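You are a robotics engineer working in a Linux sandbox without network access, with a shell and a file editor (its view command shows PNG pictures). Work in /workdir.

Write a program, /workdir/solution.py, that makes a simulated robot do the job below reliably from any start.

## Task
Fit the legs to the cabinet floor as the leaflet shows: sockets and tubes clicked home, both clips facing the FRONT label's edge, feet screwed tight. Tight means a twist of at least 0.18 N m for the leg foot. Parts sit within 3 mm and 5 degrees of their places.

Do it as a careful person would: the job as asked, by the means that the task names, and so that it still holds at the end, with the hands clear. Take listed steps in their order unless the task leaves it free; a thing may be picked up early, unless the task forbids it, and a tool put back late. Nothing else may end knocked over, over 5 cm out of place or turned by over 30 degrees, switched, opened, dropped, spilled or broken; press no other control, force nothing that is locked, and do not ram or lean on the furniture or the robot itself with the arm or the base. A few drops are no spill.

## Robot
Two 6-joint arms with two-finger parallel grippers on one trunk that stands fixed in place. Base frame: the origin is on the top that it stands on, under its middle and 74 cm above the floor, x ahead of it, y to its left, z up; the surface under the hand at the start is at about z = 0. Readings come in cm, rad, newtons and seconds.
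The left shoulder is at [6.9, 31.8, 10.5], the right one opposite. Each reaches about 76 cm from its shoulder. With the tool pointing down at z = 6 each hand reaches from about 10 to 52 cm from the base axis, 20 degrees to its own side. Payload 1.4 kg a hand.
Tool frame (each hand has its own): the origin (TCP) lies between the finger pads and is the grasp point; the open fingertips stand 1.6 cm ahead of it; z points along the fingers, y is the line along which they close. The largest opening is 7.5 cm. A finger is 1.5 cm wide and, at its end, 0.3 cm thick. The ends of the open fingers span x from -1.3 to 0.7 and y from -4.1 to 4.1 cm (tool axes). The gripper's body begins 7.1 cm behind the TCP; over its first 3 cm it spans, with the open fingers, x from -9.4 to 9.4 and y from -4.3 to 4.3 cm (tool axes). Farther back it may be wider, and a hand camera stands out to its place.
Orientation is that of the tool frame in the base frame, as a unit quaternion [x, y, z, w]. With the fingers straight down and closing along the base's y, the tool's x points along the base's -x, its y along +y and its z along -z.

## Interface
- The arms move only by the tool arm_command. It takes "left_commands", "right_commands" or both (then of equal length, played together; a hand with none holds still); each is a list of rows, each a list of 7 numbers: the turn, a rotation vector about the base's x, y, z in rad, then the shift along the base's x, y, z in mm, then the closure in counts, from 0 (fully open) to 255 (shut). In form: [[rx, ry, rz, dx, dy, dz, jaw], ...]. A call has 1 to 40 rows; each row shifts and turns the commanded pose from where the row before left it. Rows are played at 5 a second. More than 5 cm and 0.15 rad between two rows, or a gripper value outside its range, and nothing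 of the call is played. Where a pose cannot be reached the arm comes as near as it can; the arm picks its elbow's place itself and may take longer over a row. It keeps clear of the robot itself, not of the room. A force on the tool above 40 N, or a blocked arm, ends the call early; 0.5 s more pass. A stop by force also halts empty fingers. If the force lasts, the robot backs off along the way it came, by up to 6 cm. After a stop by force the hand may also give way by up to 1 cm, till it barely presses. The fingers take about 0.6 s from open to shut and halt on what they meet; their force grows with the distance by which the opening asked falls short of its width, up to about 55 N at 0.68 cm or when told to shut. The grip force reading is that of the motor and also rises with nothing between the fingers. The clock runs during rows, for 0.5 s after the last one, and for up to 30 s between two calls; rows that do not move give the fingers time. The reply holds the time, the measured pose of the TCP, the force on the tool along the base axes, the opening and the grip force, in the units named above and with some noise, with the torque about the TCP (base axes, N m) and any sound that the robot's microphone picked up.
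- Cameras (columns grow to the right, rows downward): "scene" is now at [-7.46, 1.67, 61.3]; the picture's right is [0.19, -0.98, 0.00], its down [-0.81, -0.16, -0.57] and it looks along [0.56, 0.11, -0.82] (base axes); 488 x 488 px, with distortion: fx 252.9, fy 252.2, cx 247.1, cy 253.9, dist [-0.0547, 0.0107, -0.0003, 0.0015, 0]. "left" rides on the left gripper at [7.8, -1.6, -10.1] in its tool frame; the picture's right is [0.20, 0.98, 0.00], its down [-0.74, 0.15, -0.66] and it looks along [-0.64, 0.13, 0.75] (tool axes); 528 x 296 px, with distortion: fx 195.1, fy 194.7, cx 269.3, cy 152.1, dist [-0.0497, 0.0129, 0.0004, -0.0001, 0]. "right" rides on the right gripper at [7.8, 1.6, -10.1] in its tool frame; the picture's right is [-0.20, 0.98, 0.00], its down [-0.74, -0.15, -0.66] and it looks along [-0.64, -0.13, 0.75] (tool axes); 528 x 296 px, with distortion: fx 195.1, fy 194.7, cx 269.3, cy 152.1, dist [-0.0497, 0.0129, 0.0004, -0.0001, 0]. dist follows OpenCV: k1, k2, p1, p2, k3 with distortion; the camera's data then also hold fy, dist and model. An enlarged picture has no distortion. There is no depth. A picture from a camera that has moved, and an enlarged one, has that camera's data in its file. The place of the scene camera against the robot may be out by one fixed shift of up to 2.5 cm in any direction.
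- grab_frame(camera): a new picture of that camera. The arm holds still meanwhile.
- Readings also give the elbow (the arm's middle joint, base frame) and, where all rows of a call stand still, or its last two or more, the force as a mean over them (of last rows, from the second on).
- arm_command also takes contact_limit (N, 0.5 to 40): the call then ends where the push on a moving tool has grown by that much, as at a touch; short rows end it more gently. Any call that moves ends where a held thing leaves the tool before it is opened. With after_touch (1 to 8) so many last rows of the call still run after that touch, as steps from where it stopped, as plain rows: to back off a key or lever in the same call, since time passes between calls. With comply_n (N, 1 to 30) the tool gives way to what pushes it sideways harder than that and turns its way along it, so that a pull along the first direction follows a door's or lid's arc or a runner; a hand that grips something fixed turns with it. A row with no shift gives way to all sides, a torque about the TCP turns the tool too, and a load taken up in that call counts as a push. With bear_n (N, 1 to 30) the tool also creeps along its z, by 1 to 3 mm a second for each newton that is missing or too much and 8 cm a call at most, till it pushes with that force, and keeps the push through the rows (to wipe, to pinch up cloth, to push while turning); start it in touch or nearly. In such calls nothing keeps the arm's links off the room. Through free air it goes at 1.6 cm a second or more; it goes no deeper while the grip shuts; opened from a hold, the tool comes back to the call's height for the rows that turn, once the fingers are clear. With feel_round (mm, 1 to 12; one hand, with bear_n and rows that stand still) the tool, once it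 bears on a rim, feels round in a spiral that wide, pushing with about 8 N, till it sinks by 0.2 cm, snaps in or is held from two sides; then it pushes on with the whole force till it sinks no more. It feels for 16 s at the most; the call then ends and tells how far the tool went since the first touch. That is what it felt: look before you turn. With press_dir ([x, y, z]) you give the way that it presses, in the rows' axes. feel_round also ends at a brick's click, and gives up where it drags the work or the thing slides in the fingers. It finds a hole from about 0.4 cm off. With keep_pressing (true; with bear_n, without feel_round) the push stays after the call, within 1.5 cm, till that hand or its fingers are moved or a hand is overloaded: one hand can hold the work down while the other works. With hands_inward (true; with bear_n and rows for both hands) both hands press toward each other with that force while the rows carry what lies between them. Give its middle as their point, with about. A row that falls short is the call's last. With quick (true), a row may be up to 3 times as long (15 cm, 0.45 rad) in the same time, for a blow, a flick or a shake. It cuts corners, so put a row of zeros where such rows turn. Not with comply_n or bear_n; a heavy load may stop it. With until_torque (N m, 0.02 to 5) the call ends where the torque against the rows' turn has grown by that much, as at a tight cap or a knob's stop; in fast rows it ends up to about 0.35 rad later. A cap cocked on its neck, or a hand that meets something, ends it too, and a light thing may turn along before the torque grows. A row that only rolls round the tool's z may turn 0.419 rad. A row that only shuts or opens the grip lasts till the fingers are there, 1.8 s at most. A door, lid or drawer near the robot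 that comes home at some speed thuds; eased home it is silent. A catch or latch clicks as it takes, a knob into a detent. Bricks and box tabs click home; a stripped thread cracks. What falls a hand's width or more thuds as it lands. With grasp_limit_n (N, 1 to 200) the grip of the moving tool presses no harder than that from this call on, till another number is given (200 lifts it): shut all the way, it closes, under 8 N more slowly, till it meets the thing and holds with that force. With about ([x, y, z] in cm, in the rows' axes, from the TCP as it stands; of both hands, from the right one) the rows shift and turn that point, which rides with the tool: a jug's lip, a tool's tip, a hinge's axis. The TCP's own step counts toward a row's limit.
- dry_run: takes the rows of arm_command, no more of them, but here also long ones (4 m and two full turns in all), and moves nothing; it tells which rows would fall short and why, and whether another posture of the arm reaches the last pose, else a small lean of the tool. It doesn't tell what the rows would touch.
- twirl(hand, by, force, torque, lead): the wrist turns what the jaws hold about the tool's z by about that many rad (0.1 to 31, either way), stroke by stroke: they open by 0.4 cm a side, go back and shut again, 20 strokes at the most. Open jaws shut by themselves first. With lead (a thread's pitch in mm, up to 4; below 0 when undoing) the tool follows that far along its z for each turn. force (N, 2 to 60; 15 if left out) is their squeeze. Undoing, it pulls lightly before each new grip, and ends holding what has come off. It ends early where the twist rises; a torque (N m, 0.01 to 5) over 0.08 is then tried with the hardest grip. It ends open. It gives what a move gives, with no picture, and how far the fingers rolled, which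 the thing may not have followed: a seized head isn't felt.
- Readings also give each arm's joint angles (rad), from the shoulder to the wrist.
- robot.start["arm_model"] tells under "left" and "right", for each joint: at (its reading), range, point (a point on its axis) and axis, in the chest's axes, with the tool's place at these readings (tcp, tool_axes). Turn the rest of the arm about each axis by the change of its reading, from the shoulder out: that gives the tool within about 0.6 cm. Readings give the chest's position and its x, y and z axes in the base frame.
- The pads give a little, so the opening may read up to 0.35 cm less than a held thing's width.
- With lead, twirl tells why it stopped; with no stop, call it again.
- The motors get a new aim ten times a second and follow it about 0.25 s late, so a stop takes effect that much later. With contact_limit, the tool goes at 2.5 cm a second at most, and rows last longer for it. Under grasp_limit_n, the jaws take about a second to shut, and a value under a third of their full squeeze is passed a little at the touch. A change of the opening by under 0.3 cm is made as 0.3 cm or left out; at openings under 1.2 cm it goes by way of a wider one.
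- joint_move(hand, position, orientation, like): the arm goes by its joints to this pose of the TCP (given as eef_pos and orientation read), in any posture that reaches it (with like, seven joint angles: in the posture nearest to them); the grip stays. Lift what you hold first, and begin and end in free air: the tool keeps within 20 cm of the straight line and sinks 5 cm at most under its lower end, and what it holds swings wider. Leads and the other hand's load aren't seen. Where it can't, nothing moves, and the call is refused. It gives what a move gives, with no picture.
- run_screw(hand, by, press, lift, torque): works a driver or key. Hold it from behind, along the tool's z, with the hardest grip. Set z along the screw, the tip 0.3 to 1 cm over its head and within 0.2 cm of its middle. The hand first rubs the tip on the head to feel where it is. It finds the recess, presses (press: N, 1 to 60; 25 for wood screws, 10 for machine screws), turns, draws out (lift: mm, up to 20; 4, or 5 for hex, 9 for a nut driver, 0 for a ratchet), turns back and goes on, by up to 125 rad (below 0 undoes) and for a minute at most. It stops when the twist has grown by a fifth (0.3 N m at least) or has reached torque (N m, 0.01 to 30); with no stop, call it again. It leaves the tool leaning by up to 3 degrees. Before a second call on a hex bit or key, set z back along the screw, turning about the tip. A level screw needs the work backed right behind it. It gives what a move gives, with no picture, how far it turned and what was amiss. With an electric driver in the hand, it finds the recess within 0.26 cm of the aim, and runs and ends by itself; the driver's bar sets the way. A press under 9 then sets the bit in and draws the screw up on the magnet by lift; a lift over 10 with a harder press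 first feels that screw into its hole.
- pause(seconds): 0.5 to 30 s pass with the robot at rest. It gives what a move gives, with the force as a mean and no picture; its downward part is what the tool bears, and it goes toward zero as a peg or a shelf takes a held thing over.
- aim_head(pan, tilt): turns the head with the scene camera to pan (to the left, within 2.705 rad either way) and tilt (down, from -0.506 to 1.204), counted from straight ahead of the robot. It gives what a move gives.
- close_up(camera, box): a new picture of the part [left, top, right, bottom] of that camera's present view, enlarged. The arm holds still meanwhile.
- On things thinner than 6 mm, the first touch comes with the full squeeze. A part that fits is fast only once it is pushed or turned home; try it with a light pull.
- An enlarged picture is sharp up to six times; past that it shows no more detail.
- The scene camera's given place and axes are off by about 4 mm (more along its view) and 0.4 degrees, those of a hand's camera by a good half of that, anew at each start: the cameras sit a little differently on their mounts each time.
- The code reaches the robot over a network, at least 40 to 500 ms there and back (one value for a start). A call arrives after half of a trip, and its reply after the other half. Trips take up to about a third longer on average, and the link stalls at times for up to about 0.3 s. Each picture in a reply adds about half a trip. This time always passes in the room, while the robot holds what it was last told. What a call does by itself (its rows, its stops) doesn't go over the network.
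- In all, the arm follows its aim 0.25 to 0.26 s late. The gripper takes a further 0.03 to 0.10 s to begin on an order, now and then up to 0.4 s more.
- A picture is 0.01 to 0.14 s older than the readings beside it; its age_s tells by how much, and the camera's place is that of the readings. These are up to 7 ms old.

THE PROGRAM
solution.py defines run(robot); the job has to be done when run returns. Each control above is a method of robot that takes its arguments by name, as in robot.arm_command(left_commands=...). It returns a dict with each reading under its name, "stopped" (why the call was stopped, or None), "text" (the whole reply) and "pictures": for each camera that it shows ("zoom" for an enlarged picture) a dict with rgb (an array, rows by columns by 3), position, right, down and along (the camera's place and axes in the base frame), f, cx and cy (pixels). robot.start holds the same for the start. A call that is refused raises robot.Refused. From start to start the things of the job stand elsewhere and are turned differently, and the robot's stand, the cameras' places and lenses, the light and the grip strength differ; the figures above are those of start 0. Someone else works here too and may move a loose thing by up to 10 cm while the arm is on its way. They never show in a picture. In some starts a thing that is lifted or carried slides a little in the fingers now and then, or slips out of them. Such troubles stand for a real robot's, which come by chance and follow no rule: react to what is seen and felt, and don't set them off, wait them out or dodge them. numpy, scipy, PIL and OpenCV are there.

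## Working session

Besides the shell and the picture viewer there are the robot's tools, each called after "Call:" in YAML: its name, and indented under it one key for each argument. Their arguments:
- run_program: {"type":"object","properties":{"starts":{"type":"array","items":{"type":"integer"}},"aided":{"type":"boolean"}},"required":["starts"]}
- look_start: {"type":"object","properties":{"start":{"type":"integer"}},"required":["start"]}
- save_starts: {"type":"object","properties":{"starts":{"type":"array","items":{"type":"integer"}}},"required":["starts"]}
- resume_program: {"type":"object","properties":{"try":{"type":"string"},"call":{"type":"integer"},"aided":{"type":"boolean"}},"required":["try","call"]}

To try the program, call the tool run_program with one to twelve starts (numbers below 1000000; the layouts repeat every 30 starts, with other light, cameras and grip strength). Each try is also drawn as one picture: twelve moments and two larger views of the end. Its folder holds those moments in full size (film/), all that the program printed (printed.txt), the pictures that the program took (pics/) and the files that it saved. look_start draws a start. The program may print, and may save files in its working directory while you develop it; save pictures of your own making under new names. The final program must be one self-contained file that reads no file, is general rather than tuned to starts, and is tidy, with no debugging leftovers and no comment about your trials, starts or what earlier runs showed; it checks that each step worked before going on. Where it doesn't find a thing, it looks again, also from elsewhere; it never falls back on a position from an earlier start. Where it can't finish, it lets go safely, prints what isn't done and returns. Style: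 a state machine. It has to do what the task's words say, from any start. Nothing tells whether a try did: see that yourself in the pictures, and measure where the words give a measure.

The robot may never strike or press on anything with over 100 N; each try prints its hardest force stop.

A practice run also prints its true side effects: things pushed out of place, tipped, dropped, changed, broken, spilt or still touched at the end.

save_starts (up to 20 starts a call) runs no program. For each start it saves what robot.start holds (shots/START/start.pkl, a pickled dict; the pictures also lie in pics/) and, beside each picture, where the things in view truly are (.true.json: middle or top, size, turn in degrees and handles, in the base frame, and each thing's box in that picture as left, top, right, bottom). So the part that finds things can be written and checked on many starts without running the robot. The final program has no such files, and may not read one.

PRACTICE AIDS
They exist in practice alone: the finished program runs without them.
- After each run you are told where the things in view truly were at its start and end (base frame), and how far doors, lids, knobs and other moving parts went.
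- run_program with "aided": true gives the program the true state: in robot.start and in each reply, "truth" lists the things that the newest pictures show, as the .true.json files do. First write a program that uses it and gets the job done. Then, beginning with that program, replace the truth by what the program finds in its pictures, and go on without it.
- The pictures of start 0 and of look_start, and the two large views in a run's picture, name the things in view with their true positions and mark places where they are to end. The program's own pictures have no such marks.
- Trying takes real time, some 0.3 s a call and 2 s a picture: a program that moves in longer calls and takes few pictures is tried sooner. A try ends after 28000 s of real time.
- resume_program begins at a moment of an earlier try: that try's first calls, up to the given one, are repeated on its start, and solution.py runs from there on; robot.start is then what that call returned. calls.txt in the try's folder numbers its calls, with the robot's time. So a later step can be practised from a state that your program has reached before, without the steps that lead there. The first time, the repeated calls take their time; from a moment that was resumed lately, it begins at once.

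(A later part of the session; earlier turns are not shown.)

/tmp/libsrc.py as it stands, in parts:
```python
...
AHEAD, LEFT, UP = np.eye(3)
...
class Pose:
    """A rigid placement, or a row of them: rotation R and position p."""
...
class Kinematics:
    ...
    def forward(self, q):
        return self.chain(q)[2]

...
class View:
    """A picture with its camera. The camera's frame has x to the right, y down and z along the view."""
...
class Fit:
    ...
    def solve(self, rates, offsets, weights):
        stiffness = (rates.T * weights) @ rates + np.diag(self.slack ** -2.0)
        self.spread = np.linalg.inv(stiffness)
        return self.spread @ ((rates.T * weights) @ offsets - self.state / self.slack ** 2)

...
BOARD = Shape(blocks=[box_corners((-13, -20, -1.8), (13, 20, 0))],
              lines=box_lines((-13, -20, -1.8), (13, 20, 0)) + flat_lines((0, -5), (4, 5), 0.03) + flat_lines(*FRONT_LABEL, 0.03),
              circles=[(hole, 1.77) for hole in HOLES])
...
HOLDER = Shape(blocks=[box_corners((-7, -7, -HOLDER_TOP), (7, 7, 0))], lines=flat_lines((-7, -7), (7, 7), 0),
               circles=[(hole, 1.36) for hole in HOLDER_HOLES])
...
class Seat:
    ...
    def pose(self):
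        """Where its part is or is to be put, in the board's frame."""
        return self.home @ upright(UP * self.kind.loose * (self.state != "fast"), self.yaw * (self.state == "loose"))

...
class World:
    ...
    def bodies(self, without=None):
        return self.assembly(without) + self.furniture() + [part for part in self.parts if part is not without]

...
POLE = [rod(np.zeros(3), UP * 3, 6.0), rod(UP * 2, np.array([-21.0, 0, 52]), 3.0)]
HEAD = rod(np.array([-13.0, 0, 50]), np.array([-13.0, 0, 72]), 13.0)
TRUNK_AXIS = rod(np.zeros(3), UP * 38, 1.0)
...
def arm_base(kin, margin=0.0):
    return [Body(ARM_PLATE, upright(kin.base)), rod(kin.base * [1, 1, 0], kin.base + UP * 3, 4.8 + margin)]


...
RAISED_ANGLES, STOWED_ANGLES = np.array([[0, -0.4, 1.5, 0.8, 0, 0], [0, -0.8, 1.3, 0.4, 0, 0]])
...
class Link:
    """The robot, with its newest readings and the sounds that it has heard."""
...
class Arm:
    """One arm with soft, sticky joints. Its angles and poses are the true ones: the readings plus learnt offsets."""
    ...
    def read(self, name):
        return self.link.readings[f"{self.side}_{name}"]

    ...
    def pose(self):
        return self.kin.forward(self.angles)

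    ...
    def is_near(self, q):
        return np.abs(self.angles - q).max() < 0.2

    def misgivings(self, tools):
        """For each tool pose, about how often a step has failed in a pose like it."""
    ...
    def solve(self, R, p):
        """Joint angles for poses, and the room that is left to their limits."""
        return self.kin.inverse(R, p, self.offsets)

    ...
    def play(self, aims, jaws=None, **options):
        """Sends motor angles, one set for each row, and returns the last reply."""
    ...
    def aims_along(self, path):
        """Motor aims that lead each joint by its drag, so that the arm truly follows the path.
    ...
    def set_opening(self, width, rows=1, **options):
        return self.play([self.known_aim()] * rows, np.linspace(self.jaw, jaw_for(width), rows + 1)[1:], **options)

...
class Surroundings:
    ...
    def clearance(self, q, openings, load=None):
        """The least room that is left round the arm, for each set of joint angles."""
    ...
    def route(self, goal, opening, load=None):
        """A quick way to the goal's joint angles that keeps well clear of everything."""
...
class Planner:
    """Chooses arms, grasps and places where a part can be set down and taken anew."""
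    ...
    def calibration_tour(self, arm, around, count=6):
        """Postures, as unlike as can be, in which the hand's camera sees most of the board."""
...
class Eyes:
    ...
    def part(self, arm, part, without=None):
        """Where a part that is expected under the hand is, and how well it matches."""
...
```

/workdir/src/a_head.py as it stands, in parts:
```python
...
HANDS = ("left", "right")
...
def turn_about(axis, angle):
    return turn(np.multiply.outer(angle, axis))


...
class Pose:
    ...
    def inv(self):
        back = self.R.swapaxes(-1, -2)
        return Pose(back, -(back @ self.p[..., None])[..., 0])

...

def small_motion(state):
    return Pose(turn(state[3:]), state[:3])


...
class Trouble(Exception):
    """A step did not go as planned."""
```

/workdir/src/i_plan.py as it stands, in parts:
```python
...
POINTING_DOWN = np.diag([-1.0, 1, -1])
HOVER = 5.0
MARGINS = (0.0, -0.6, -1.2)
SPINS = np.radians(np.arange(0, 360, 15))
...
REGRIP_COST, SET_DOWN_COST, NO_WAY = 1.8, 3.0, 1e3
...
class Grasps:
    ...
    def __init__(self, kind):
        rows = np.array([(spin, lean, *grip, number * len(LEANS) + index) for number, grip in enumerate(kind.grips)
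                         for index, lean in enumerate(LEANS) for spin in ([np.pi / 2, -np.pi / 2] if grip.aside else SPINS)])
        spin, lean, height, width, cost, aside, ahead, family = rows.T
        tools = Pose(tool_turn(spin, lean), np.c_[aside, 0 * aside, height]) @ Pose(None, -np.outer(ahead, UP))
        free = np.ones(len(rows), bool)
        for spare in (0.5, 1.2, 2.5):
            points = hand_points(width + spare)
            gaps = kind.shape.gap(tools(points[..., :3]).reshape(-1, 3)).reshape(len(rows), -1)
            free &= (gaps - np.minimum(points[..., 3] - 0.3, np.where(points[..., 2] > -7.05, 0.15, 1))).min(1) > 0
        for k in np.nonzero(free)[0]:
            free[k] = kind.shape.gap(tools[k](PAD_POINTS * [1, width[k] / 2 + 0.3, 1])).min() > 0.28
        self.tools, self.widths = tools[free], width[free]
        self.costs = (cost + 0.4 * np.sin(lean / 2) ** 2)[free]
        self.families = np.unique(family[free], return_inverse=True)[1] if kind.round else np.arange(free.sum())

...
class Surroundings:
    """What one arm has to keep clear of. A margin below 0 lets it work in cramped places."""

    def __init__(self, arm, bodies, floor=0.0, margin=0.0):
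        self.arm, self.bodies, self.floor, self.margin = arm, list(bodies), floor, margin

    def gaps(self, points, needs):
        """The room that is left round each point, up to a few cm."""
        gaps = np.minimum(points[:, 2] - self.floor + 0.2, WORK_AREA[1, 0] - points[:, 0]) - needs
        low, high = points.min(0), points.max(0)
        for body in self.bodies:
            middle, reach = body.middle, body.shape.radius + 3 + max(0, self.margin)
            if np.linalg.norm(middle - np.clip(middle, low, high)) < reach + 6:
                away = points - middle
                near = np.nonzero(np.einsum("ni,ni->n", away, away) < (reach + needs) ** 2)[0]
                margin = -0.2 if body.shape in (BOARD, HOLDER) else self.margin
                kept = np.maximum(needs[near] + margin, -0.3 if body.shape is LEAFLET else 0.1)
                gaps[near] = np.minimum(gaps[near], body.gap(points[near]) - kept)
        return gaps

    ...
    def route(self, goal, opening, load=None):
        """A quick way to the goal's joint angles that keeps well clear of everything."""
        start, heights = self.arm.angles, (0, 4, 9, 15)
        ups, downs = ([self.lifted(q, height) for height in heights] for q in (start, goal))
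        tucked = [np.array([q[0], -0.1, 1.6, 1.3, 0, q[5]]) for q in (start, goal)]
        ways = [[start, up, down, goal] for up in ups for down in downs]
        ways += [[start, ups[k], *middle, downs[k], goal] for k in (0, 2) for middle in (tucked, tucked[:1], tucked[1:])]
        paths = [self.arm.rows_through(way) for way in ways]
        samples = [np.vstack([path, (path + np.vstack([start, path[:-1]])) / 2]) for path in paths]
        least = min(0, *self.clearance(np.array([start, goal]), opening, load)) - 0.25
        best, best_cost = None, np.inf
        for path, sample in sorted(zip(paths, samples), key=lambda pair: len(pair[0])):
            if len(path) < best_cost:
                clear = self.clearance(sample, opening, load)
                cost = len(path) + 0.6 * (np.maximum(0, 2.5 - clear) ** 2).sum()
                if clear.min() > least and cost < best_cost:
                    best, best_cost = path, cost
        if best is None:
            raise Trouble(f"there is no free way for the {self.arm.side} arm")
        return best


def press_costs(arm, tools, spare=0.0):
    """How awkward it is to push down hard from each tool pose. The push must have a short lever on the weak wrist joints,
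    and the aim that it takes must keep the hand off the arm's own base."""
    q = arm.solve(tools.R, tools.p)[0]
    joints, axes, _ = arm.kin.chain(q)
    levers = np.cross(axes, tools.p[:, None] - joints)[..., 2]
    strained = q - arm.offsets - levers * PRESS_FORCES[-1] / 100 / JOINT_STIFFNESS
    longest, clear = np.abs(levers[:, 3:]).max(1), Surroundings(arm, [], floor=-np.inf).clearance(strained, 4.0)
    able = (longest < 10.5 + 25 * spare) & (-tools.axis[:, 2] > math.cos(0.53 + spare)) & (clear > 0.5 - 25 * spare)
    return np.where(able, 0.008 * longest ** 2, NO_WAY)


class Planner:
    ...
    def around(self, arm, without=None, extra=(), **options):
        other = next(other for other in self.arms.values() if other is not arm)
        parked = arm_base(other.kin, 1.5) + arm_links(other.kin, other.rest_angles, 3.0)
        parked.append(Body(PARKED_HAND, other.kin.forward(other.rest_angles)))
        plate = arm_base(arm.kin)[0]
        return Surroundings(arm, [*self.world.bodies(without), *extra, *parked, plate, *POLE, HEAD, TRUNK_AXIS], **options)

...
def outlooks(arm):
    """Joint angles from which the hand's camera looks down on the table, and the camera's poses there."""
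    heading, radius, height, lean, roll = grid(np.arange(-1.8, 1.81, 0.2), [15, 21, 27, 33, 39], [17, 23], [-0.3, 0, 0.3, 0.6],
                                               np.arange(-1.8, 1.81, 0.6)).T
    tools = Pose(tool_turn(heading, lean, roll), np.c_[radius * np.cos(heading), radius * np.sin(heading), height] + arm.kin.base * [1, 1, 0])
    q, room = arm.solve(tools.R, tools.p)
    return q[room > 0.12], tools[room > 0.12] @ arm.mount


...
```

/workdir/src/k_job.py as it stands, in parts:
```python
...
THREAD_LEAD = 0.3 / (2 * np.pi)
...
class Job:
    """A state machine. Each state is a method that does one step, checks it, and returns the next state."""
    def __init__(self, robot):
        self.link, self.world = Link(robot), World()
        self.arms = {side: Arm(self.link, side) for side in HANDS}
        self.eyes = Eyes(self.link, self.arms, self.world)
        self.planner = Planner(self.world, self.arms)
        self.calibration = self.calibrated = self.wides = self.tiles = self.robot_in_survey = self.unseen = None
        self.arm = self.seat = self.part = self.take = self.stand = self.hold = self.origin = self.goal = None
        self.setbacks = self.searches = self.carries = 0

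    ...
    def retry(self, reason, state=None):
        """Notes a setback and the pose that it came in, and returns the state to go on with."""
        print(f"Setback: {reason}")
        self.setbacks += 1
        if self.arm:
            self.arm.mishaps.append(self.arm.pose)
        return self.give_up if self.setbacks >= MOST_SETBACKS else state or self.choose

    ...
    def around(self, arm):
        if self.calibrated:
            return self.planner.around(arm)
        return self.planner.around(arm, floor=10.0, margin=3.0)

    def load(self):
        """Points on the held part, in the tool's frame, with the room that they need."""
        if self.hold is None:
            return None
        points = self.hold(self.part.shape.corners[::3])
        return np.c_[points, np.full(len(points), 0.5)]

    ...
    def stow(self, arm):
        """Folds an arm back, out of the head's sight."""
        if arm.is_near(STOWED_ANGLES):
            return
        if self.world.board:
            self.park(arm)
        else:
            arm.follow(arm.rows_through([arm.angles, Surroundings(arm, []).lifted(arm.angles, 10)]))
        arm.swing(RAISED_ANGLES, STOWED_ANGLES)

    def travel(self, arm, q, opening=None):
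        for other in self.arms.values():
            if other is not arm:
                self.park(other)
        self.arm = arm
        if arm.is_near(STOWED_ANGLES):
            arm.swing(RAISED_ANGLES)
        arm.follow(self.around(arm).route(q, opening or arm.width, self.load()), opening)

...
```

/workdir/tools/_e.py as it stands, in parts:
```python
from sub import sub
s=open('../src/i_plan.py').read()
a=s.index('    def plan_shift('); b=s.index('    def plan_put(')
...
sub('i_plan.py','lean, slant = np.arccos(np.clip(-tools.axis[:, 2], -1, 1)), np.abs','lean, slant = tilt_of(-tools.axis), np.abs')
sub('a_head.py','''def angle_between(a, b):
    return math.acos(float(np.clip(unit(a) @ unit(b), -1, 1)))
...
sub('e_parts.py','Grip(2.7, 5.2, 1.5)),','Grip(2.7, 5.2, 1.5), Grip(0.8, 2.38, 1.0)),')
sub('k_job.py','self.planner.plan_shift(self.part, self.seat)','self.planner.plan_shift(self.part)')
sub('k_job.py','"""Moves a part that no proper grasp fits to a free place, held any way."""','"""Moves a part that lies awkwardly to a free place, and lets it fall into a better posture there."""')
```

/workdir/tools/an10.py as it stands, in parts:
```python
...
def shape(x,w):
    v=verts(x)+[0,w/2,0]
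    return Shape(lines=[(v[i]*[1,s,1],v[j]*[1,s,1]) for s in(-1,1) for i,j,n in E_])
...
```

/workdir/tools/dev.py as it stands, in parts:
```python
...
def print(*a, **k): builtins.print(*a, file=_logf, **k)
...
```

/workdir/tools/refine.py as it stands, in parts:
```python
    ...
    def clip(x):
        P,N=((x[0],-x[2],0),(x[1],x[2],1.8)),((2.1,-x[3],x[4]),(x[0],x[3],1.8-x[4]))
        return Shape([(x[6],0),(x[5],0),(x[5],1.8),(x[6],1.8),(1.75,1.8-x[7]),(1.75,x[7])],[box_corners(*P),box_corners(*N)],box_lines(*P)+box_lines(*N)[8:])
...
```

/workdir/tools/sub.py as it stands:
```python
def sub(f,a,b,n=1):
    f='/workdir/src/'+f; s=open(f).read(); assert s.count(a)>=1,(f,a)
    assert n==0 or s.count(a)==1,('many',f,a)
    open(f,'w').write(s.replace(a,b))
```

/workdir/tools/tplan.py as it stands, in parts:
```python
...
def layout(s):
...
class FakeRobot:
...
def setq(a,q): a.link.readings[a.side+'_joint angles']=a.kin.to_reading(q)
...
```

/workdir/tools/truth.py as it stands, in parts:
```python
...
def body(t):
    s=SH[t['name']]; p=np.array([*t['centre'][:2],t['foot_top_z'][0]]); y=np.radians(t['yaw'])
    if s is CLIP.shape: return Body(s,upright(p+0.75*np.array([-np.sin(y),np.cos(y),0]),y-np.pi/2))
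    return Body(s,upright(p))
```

View /workdir/view/fing.png

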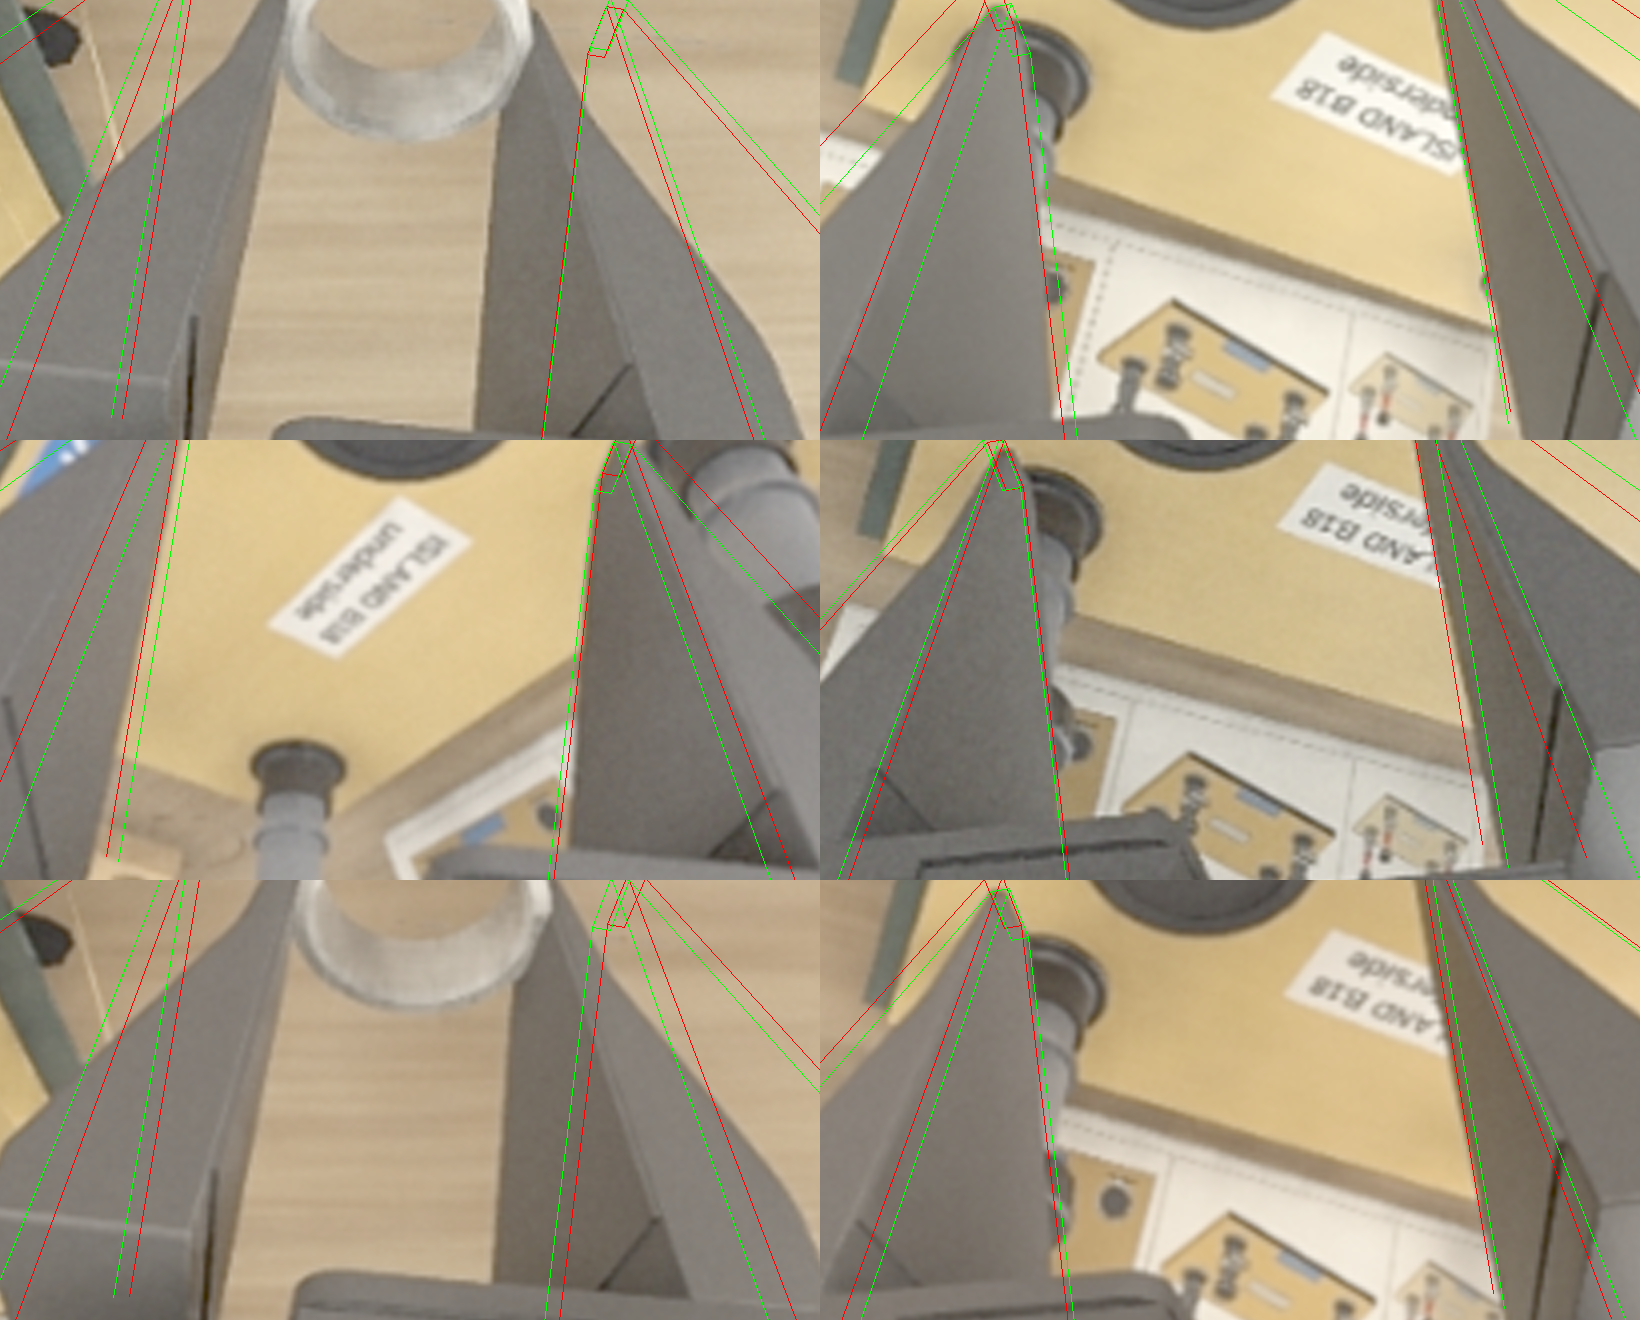

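```bash
cd /workdir/tools && python3 - <<'E'
from sub import sub
# the robot's own parts are known well, so they get no extra margin
sub('i_plan.py','''    """What one arm has to keep clear of. A margin below 0 lets it work in cramped places."""

    def __init__(self, arm, bodies, floor=0.0, margin=0.0):
        self.arm, self.bodies, self.floor, self.margin = arm, list(bodies), floor, margin
''','''    """What one arm has to keep clear of: things, and the rest of the robot.
    A margin above 0 keeps it farther from the things; one below 0 lets it work in cramped places."""

    def __init__(self, arm, things=(), robot=(), floor=0.0, margin=0.0):
        self.arm, self.floor, self.margin = arm, floor, margin
        self.margins = {body: -0.2 if body.shape in (BOARD, HOLDER) else margin for body in things}
        self.margins.update({body: min(margin, 0.0) for body in robot})
''')
sub('i_plan.py','''        for body in self.bodies:
            middle, reach = body.middle, body.shape.radius + 3 + max(0, self.margin)
''','''        for body, margin in self.margins.items():
            middle, reach = body.middle, body.shape.radius + 3 + max(0, margin)
''')
sub('i_plan.py','''                margin = -0.2 if body.shape in (BOARD, HOLDER) else self.margin
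''','')
sub('i_plan.py','''        plate = arm_base(arm.kin)[0]
        return Surroundings(arm, [*self.world.bodies(without), *extra, *parked, plate, *POLE, HEAD, TRUNK_AXIS], **options)''',
'''        robot = [*parked, arm_base(arm.kin)[0], *POLE, HEAD, TRUNK_AXIS]
        return Surroundings(arm, [*self.world.bodies(without), *extra], robot, **options)''')
sub('i_plan.py','Surroundings(arm, [], floor=-np.inf)','Surroundings(arm, floor=-np.inf)')
sub('k_job.py','Surroundings(arm, []).lifted','Surroundings(arm).lifted')
sub('i_plan.py','''        ways = [[start, up, down, goal] for up in ups for down in downs]
        ways += [[start, ups[k], *middle, downs[k], goal] for k in (0, 2) for middle in (tucked, tucked[:1], tucked[1:])]
''','''        detours = [tucked, tucked[:1], tucked[1:], [np.mean(tucked, 0) + [0, 0.35, -0.35, 0, 0, 0]]]
        ways = [[start, up, down, goal] for up in ups for down in downs]
        ways += [[start, ups[k], *detour, downs[k], goal] for k in (0, 2) for detour in detours]
''')
sub('i_plan.py','''                cost = len(path) + 0.6 * (np.maximum(0, 2.5 - clear) ** 2).sum()
                if clear.min() > least and cost < best_cost:''','''                cost = len(path) + 0.6 * (np.maximum(0, 2.5 - clear) ** 2).sum() + NO_WAY * (clear.min() < least)
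                if clear.min() > least - 0.4 and cost < best_cost:''')
sub('i_plan.py','''    q, room = arm.solve(tools.R, tools.p)
    return q[room > 0.12], tools[room > 0.12] @ arm.mount''','''    q, room = arm.solve(tools.R, tools.p)
    usable = (room > 0.12) & (arm.misgivings(tools) < 0.1)
    return q[usable], tools[usable] @ arm.mount''')
sub('k_job.py','''        """Notes a setback and the pose that it came in, and returns the state to go on with."""''',
'''        """Notes a setback and the pose that the hand was sent to, and returns the state to go on with."""''')
sub('k_job.py','self.arm.mishaps.append(self.arm.pose)','self.arm.mishaps.append(self.sent_to)')
sub('k_job.py','''        self.arm = arm
        if arm.is_near(STOWED_ANGLES):''','''        self.arm, self.sent_to = arm, arm.kin.forward(q)
        if arm.is_near(STOWED_ANGLES):''')
sub('k_job.py','self.arm = self.seat = self.part','self.arm = self.sent_to = self.seat = self.part')
# grasp point on the middle of the pads
sub('i_plan.py','''HOVER = 5.0
''','''HOVER, PAD_MIDDLE = 5.0, -0.25
''')
sub('i_plan.py','''@ Pose(None, -np.outer(ahead, UP))''','''@ Pose(None, -np.outer(ahead, UP) - PAD_MIDDLE * AHEAD)''')
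E
grep -n "def screw" -A50 ../src/k_job.py | head -70
```

```text
442:    def screw(self):
443-        """Turns a foot down, stroke by stroke, till it stops; tightens it, and looks whether it is down."""
444-        seat = self.seat
445-        arm, lean, first, last = self.planner.plan_strokes(seat)
446-        centre = (self.world.board @ seat.home)(UP * FOOT.grips[0].height)
447-        start = Pose(tool_turn(first, lean), centre)
448-        self.travel(arm, self.around(arm).lifted(arm.angles_for(start.shifted(UP * FOOT.loose)), 4.0), FULL_OPENING)
449-        site = self.sight_site(centre, without=seat)
450-        if site is None:
451-            return self.screw
452-        tight = self.turn_down(site @ start, first - last, self.sight_seated(site)[0])
453-        arm.set_opening(FULL_OPENING, rows=2)
454-        arm.follow(arm.rows_through([arm.angles, self.around(arm).lifted(arm.angles, 4.0)], step=2.0))
455-        if self.sight_seated(self.sight_site(centre, without=seat) or Pose())[0] > 0.17 or not tight:
456-            return self.retry(f"{seat} is not tight yet")
457-        seat.state = "fast"
458-        return self.choose
459-
460-    def turn_down(self, start, sweep, height):
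461-        """Turns a foot that stands so high clockwise, in strokes that begin at start; tells whether it came to a stop.
462-        The strokes are quick while the foot is surely free, and then feel for its stop."""
463-        arm, turned = self.arm, 0.0
464-
465-        def stroke(end, sink, step):
466-            shares = eased(math.ceil(abs(end - turned) / step + 2))
467-            tools = Pose(turn_about(-UP, turned + shares * (end - turned)) @ start.R,
468-                         start.p + np.outer(np.maximum(height - shares * sink, 0), UP))
469-            return [arm.angles_for(tools[k]) for k in range(len(shares))]
470-
471-        self.come_down(start.shifted(UP * height), 0.4)
472-        for _ in range(MOST_STROKES):
473-            sink = THREAD_LEAD * (sweep - turned)
474-            free = height - sink > 0.12
475-            arm.grip(FOOT.grips[0].width, 22)
476-            pace = dict(quick=True) if free else dict(until_torque=0.35)
477-            stopped = arm.bear(stroke(sweep, sink, 0.26 if free else 0.135), 3.0, **pace)["stopped"]
478-            if (stopped or arm.read("moment")[2] > RISING_TWIST) and self.tighten():
479-                return True
480-            reached = sweep / 2 + wrap(-Pose(arm.pose.R @ start.R.T).yaw - sweep / 2)
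481-            height, turned = height - THREAD_LEAD * (reached - turned), reached
482-            arm.set_opening(FULL_OPENING, rows=2)
483-            if height < -0.45:
484-                break
485-            back = 0.0 if sweep - turned < 0.6 else turned
486-            arm.follow(stroke(back, 0.0, 0.26), quick=True)
487-            turned = back
488-        return False
489-
490-    def tighten(self):
491-        """Twists the foot with the hardest grip, and tells whether it held against the twist."""
492-        arm = self.arm
```

```bash
cd /workdir/tools && python3 - <<'E'
from sub import sub
sub('k_job.py','''        The strokes are quick while the foot is surely free, and then feel for its stop."""''',
'''        The strokes are quick while the foot is surely free, and then feel for its stop.
        Each shows where the foot's axis truly is, since the hand turns about it."""''')
sub('k_job.py','''            pace = dict(quick=True) if free else dict(until_torque=0.35)
''','''            gripped, pace = arm.pose, dict(quick=True) if free else dict(until_torque=0.35)
''')
sub('k_job.py','''            height, turned = height - THREAD_LEAD * (reached - turned), reached
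''','''            if not stopped and reached - turned > 1.5:
                start.p[:2] += np.clip(0.8 * (turning_point(gripped, arm.pose) - start.p[:2]), -0.35, 0.35)
            height, turned = height - THREAD_LEAD * (reached - turned), reached
''')
sub('a_head.py','''def small_motion(state):''','''def turning_point(before, after):
    """The x and y of the upright axis about which a pose has turned into another."""
    R = turn_about(UP, (after @ before.inv()).yaw)[:2, :2]
    return np.linalg.solve(np.eye(2) - R, after.p[:2] - R @ before.p[:2])


def small_motion(state):''')
E
cat >> dev.py <<'E'

# fault injection for practice: DROP = {'socket': [n-th carries...]} opens the jaws on the way
DROP = {}; _CARRIES = {}; _rng = np.random.default_rng(); _travel = Job.travel
def _tr(job, arm, q, opening=None):
    if job.hold is not None:
        k = job.part.kind.name; _CARRIES[k] = _CARRIES.get(k, 0) + 1
        if _CARRIES[k] in DROP.get(k, ()):
            path = job.around(arm).route(q, arm.width, job.load()); n = max(2, int(len(path) * _rng.uniform(0.0, 0.8)))
            aims = arm.aims_along(path[:n + 3]); arm.play(aims, [255] * n + [0] * (len(aims) - n)); arm.set_opening(7.5, rows=3)
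            print('   DROPPED', k, n, len(path), arm.pose.p); arm.aim = None
            raise Trouble('injected drop')
    return _travel(job, arm, q, opening)
Job.travel = _tr
E
cat > t30.py <<'E'
from tplan import *
# calibration tours on all known layouts, from the raised posture
for s in range(20):
    W=layout(s); W.parts=[]; W.holder=None; link=Link(FakeRobot(s)); arms={h:Arm(link,h) for h in HANDS}; PL=Planner(W,arms); out=[]
    st=link.robot.start
    for side,a in arms.items():
        told=Pose(Rotation.from_quat(a.read("orientation")).as_matrix(),a.read("eef_pos")); a.mount=told.inv()@View(st['pictures'][side]).told
    for a in arms.values():
        ar=PL.around(a,floor=10.0,margin=3.0); setq(a,RAISED_ANGLES); line=''
        for q in [*PL.calibration_tour(a,ar),a.rest_angles]:
            try:
                r=ar.route(q,7.5); line+=' %d/%.1f'%(len(r),ar.clearance(r,7.5).min())
            except Trouble as e: line+=' !!'
            setq(a,q)
        out.append(line)
    print(s,*out,sep=' |')
E
python3 t30.py
```

```text
0 | 10/1.0 8/1.5 8/4.0 9/2.1 13/1.9 6/4.2 17/5.7 | 14/4.6 19/3.3 5/3.3 14/4.2 12/3.3 7/4.0 25/4.9
1 | 14/4.6 10/3.3 5/3.6 17/4.0 5/4.3 14/4.2 30/4.3 | 10/1.0 10/1.4 10/2.1 10/1.8 6/2.3 6/4.2 20/4.4
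2 | 14/4.6 10/3.3 5/3.6 17/4.0 5/4.3 14/4.2 30/4.3 | 10/2.1 13/2.4 8/3.4 6/2.1 10/1.8 9/2.6 20/4.4
3 | 14/4.6 10/3.3 5/3.6 17/4.0 5/4.3 14/4.2 30/4.3 | 10/2.1 13/2.4 8/3.4 6/2.1 10/1.8 9/2.6 20/4.4
4 | 14/4.6 10/3.3 5/3.6 17/4.0 5/4.3 14/4.2 30/4.3 | 10/2.1 13/2.4 8/3.4 6/2.1 10/1.8 9/2.6 20/4.4
5 | 14/4.6 10/3.3 5/3.6 17/4.0 5/4.3 14/4.2 30/4.3 | 10/2.1 13/2.4 8/3.4 6/2.1 10/1.8 9/2.6 20/4.4
6 | 14/4.6 10/3.3 5/3.6 17/4.0 5/4.3 14/4.2 30/4.3 | 10/1.0 10/1.4 10/2.1 10/1.8 6/2.3 6/4.2 20/4.4
7 | 14/4.6 11/1.8 7/0.9 9/2.4 20/3.6 6/4.8 30/7.6 | 11/2.1 11/2.0 5/2.1 9/1.8 9/2.3 5/3.6 19/4.4
8 | 14/4.6 10/3.3 5/3.6 17/4.0 5/4.3 14/4.2 30/4.3 | 10/1.0 10/1.4 10/2.1 10/1.8 6/2.3 6/4.2 20/4.4
9 | 13/5.2 15/5.3 6/3.3 13/3.3 9/4.0 13/3.9 29/4.3 | 11/2.1 18/2.2 17/2.1 6/2.0 8/3.6 8/4.4 20/7.7
10 | 12/4.6 11/3.3 13/2.5 9/3.9 13/4.2 6/4.8 29/7.8 | 11/1.0 16/1.4 6/3.3 17/2.1 9/2.0 9/4.3 20/4.8
11 | 14/4.6 10/3.3 5/3.6 17/4.0 5/4.3 14/4.2 30/4.3 | 10/2.1 13/2.4 8/3.4 6/2.1 10/1.8 9/2.6 20/4.4
12 | 10/1.0 8/1.5 8/4.0 9/2.1 13/1.9 6/4.2 17/5.7 | 14/4.6 19/3.3 5/3.3 14/4.2 8/4.6 12/3.3 22/3.5
13 | 10/1.0 9/1.4 5/3.3 6/2.1 13/1.9 6/4.2 17/5.7 | 14/4.6 19/3.3 5/3.3 14/4.2 12/3.3 7/4.0 25/4.9
14 | 12/4.6 11/3.3 8/3.9 12/4.1 13/4.2 7/4.5 28/7.8 | 11/1.0 16/1.4 6/3.3 17/2.1 9/2.0 9/4.3 20/4.8
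15 | 14/4.6 12/4.1 16/4.1 8/4.0 5/4.3 14/4.2 30/4.3 | 10/2.1 13/2.4 8/3.4 6/2.1 10/1.8 9/2.6 20/4.4
16 | 14/4.6 11/1.8 7/0.9 9/2.4 20/3.6 6/4.8 30/7.6 | 11/2.1 11/2.0 5/2.1 9/1.8 9/2.3 5/3.6 19/4.4
17 | 14/4.6 10/3.3 5/3.6 17/4.0 5/4.3 14/4.2 30/4.3 | 10/2.1 13/2.4 8/3.4 6/2.1 10/1.8 9/2.6 20/4.4
18 | 14/4.6 10/3.3 5/3.6 17/4.0 5/4.3 14/4.2 30/4.3 | 10/2.1 13/2.4 8/3.4 6/2.1 10/1.8 9/2.6 20/4.4
19 | 14/4.6 10/3.3 5/3.6 17/4.0 5/4.3 14/4.2 30/4.3 | 10/2.1 13/2.4 8/3.4 6/2.1 10/1.8 9/2.6 20/4.4
```

```bash
cd /workdir; wc -l src/*; cat tools/mk.sh; cat tools/dev.py; ls runs | tail -15
```

```text
   115 src/a_head.py
    72 src/b_kin.py
    96 src/c_view.py
   323 src/d_shape.py
   163 src/e_parts.py
   234 src/f_arm.py
    56 src/g_calib.py
   209 src/h_find.py
   449 src/i_plan.py
   113 src/j_eyes.py
   551 src/k_job.py
     5 src/z_run.py
  2386 total
#!/bin/bash
# mk.sh ['python lines'] : dev build;  mk.sh final : clean build
cd /workdir
if [ "$1" = final ]; then cat src/[a-z]_*.py > solution.py; else (cat src/[a-y]_*.py tools/dev.py; echo "$1") > solution.py; fi
python3 -c "import ast;ast.parse(open('solution.py').read())"


# ================= development wrapper (not part of the final program)
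import pickle, time, builtins, os, io, traceback
np.set_printoptions(precision=2, suppress=True, linewidth=200)
_logf = open('log.txt', 'w', buffering=1)
def print(*a, **k): builtins.print(*a, file=_logf, **k)
_G = globals(); _N = [0]; _J = [None]; _STATE = ['']
def _t(): return _J[0].link.readings['t'] if _J[0] else 0
def _names():
    d = {id(v): k for k, v in _G.items() if isinstance(v, (type, Kind, Shape)) and not k.startswith('_') and getattr(v, '__module__', None) == Pose.__module__}
    d.update({id(k.shape): n + '.shape' for n, k in _G.items() if isinstance(k, Kind) and not n.startswith('_')}); return d
class _P(pickle.Pickler):
    def persistent_id(s, o): return 'robot' if o is s.robot else s.names.get(id(o))
class _U(pickle.Unpickler):
    def persistent_load(s, n): return s.robot if n == 'robot' else eval(n, _G)
def _dump(obj, name):
    with open(name, 'wb') as f:
        p = _P(f); p.robot = _J[0].link.robot; p.names = _names(); p.dispatch_table = {View: lambda v: (object.__new__, (View,), {k: x for k, x in v.__dict__.items() if k in ('rgb', 'size', 'told', 'pose', 'focal', 'centre', 'dist')})} if False else {}
        p.dump(obj)
View.__getstate__ = lambda v: {k: x for k, x in v.__dict__.items() if k in ('rgb', 'size', 'told', 'pose', 'focal', 'centre', 'dist')}
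_T = []; _B = [None]
def _truth(job):
    for t in _T:
        if 'cabinet' in t['name']: _B[0] = upright([*t['centre'][:2], 2], math.radians(t['yaw'] + 90))
    if not _B[0] or not job.hold: return ''
    part = job.arm.pose @ job.hold; c = part(job.part.shape.middle)
    ts = [t for t in _T if job.part.kind.name in t['name']]
    if not ts: return ''
    t = min(ts, key=lambda t: np.linalg.norm(t['centre'] - c)); home = (_B[0] @ job.seat.home)(job.part.shape.middle)
    return 'true off %s thought %s yaw %s' % ((10 * (t['centre'] - home)).round(0), (10 * (c - (job.goal @ job.hold)(job.part.shape.middle))).round(1), t['yaw'])
_call = Link.call
def _c(self, control, **kw):
    _N[0] += 1; r = _call(self, control, **kw)
    if r.get('truth') and control in ('grab_frame', 'close_up'): _T[:] = r['truth']
    if control not in ('grab_frame', 'close_up'):
        extra = [l for l in r['text'].split('\n') if l and not l.startswith(('left_', 'right_', 'chest', 'head pan', 't:', 'right joints', 'left joints', 'taken', 'stops so far'))]
        if extra or r['stopped']: print('      ~', _N[0], r['t'], control, r['stopped'], ' | '.join(extra)[:260])
    return r
Link.call = _c
def _fs(f): return 'm%.2f n%d %s' % (f.match, f.count, (f.state * [10, 10, 10, 57.3, 57.3, 57.3]).round(1))
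_FITS = []
_refine = Fit.refine
def _r(self, *a, **k):
    if self not in _FITS: _FITS.append(self)
    del _FITS[:-12]
    return _refine(self, *a, **k)
Fit.refine = _r
_K = [0]
def _shot(f, tag):
    _K[0] += 1; ims = []
    for v in f.views:
        im = (255 * (v.rgb[..., ::-1] / 255.) ** 0.7).astype(np.uint8); p, d = seen_edges(v, [b.moved(f.motion) for b in f.bodies], f.screens, 4)
        for u in np.round(v.project(p)).astype(int): im[u[1], u[0]] = (0, 0, 255)
        ims.append(im)
    if SAVE: _dump((f.views, [b.moved(f.motion) for b in f.bodies], f.screens), 'f%03d_%s.pkl' % (_K[0], tag))
    cv2.imwrite('f%03d_%s.png' % (_K[0], tag), np.hstack(ims)); return 'f%03d' % _K[0]
def _wrap(cls, name):
    fn = getattr(cls, name)
    def w(self, *a, **k):
        _FITS.clear(); fits = _FITS
        try: return fn(self, *a, **k)
        finally:
            if fits:
                g = [f for f in fits if f.slack.max() < 1e-4]; fits = [f for f in fits if f not in g]
                f = max(fits, key=lambda f: f.match); print('    ', name, _fs(f), '(%d)' % len(fits), _shot(f, name), *['o%.2f/%d' % (x.match, x.count) for x in g])
    setattr(cls, name, w)
for _n in ('part', 'held', 'site', 'seated'): _wrap(Eyes, _n)
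_wrap(Calibration, 'add')
def _after(cls, name, say):
    fn = getattr(cls, name)
    def w(self, *a, **k):
        r = fn(self, *a, **k); print('    ', name, say(self, r, *a)); return r
    setattr(cls, name, w)
def _ft(a): return 'F%s M%s w%s' % (a.read('ft_force'), a.read('moment'), a.width)
def _err(a, P): return np.r_[(a.pose.p - P.p) * 10, np.degrees(rotvec(a.pose.R @ P.R.T))].round(1)
_after(Arm, 'exert', lambda a, r, q, *x: '%s %s %s' % (x, _err(a, a.kin.forward(q)), _ft(a)))
_after(Arm, 'bear', lambda a, r, path, *x: '%s %s %s' % (x, _err(a, a.kin.forward(path[-1])), _ft(a)))
_after(Arm, 'settle', lambda a, r, g, *x: _err(a, g))
_after(Job, 'enter', lambda j, r, g: '%s %s %s' % (r, _err(j.arm, g), _ft(j.arm)))
_follow = Arm.follow; _dragf = open('drag.txt', 'w', buffering=1)
def _f(a, path, opening=None, **k):
    before = a.angles; _follow(a, path, opening, **k); e = np.vstack([before, path])[-4:]
    if a.aim is None: return print('      ~ resync after follow', len(path), _N[0], (a.angles - path[-1]).round(3))
    builtins.print(int(a.side == 'left'), len(path), int(a.jaw > 250), *np.r_[a.angles, e[-1] - e[0], a.angles - before, a.aim - a.motor_angles, a.angles - path[-1]].round(4), file=_dragf)
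Arm.follow = _f
_after(Arm, 'grip', lambda a, r, *x: _ft(a))
def _tilt(P): return round(math.degrees(math.acos(np.clip(-P.axis[2], -1, 1))))
def _state(name):
    fn = getattr(Job, name)
    def w(self):
        _J[0] = self; c0 = time.process_time()
        if name not in ('choose',): _dump((name, self), ('stock%04d.pkl' if name == 'take_stock' else 's%04d.pkl') % _N[0])
        info = ''
        if name == 'pick': info = '%s %s at %s tilt %d grasp %d w%.1f tool %d stand %s' % (self.take.arm.side, self.seat, self.part.middle.round(1), 180 - _tilt(self.part.pose), _tilt(self.take.tool), self.take.width, _tilt(self.part.pose @ self.take.tool), self.stand and self.stand.p)
        if name == 'insert': info = _truth(self)
        if name in ('screw', 'regrip'): info = str(self.seat)
        if name != 'choose': print('[%d] t=%.0f %s %s' % (_N[0], _t(), name.upper(), info))
        r = fn(self)
        if name in ('take_stock', 'search'):
            w_ = self.world; print('     board', w_.board.p, round(w_.board.yaw, 3), 'leaflet', w_.leaflet.p, 'holder', w_.holder and w_.holder.p)
            print('     ', [(p.kind.name, *p.middle[:2].round(1).tolist(), 180 - _tilt(p.pose), round(float(p.score), 2)) for p in w_.parts], 'cpu %.1f' % (time.process_time() - c0))
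        if name == 'take_stock': self.wides = self.tiles = None
        if name in ('recover', 'put_back') and _T: print('      truth', [(t['name'].split()[-1], *np.round(t['centre'], 1).tolist(), t.get('tilt')) for t in _T if 'holder' not in t['name']])
        if name == 'calibrate':
            for a in self.arms.values(): print('     ', a.side, np.degrees(a.offsets), a.mount_error.p)
            print('      head', self.eyes.head_shift, 'rms', np.sqrt(np.mean(self.calibration.residuals(self.calibration.state)[39:] ** 2)).round(2))
        if STOP and STOP(self, name): return None
        return r
    w.__name__ = name; setattr(Job, name, w)
for _n in 'survey calibrate take_stock search choose shift pick carry set_down put_back align insert regrip press set_clip screw inspect recover give_up'.split(): _state(_n)
RESUME = STOP = AS = SAVE = None
def run(robot):
    try:
        if RESUME:
            u = _U(open('/workdir/runs/' + RESUME, 'rb')); u.robot = robot; name, job = u.load(); _J[0] = job; _N[0] = int(RESUME[-8:-4])
            job.link.readings.update(robot.start); job.__dict__ = {'origin': None, 'carries': 0, **job.__dict__}; job.run(getattr(job, AS or name))
        else:
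            job = Job(robot); job.run(job.survey)
        print('END t=%.0f setbacks %d cpu %.0f' % (_t(), job.setbacks, time.process_time()))
        builtins.print('t=%.0f setbacks %d fast %d' % (_t(), job.setbacks, sum(s.state == 'fast' for s in job.world.seats)))
    except Exception:
        print(traceback.format_exc()); builtins.print(traceback.format_exc()[-400:])

# fault injection for practice: DROP = {'socket': [n-th carries...]} opens the jaws on the way
DROP = {}; _CARRIES = {}; _rng = np.random.default_rng(); _travel = Job.travel
def _tr(job, arm, q, opening=None):
    if job.hold is not None:
        k = job.part.kind.name; _CARRIES[k] = _CARRIES.get(k, 0) + 1
        if _CARRIES[k] in DROP.get(k, ()):
            path = job.around(arm).route(q, arm.width, job.load()); n = max(2, int(len(path) * _rng.uniform(0.0, 0.8)))
            aims = arm.aims_along(path[:n + 3]); arm.play(aims, [255] * n + [0] * (len(aims) - n)); arm.set_opening(7.5, rows=3)
            print('   DROPPED', k, n, len(path), arm.pose.p); arm.aim = None
            raise Trouble('injected drop')
    return _travel(job, arm, q, opening)
Job.travel = _tr
037_start43
037_start49
038_start1
039_start10
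039_start30
039_start32
039_start38
039_start39
039_start40
039_start43
039_start44
039_start45
039_start46
039_start47
039_start48
```

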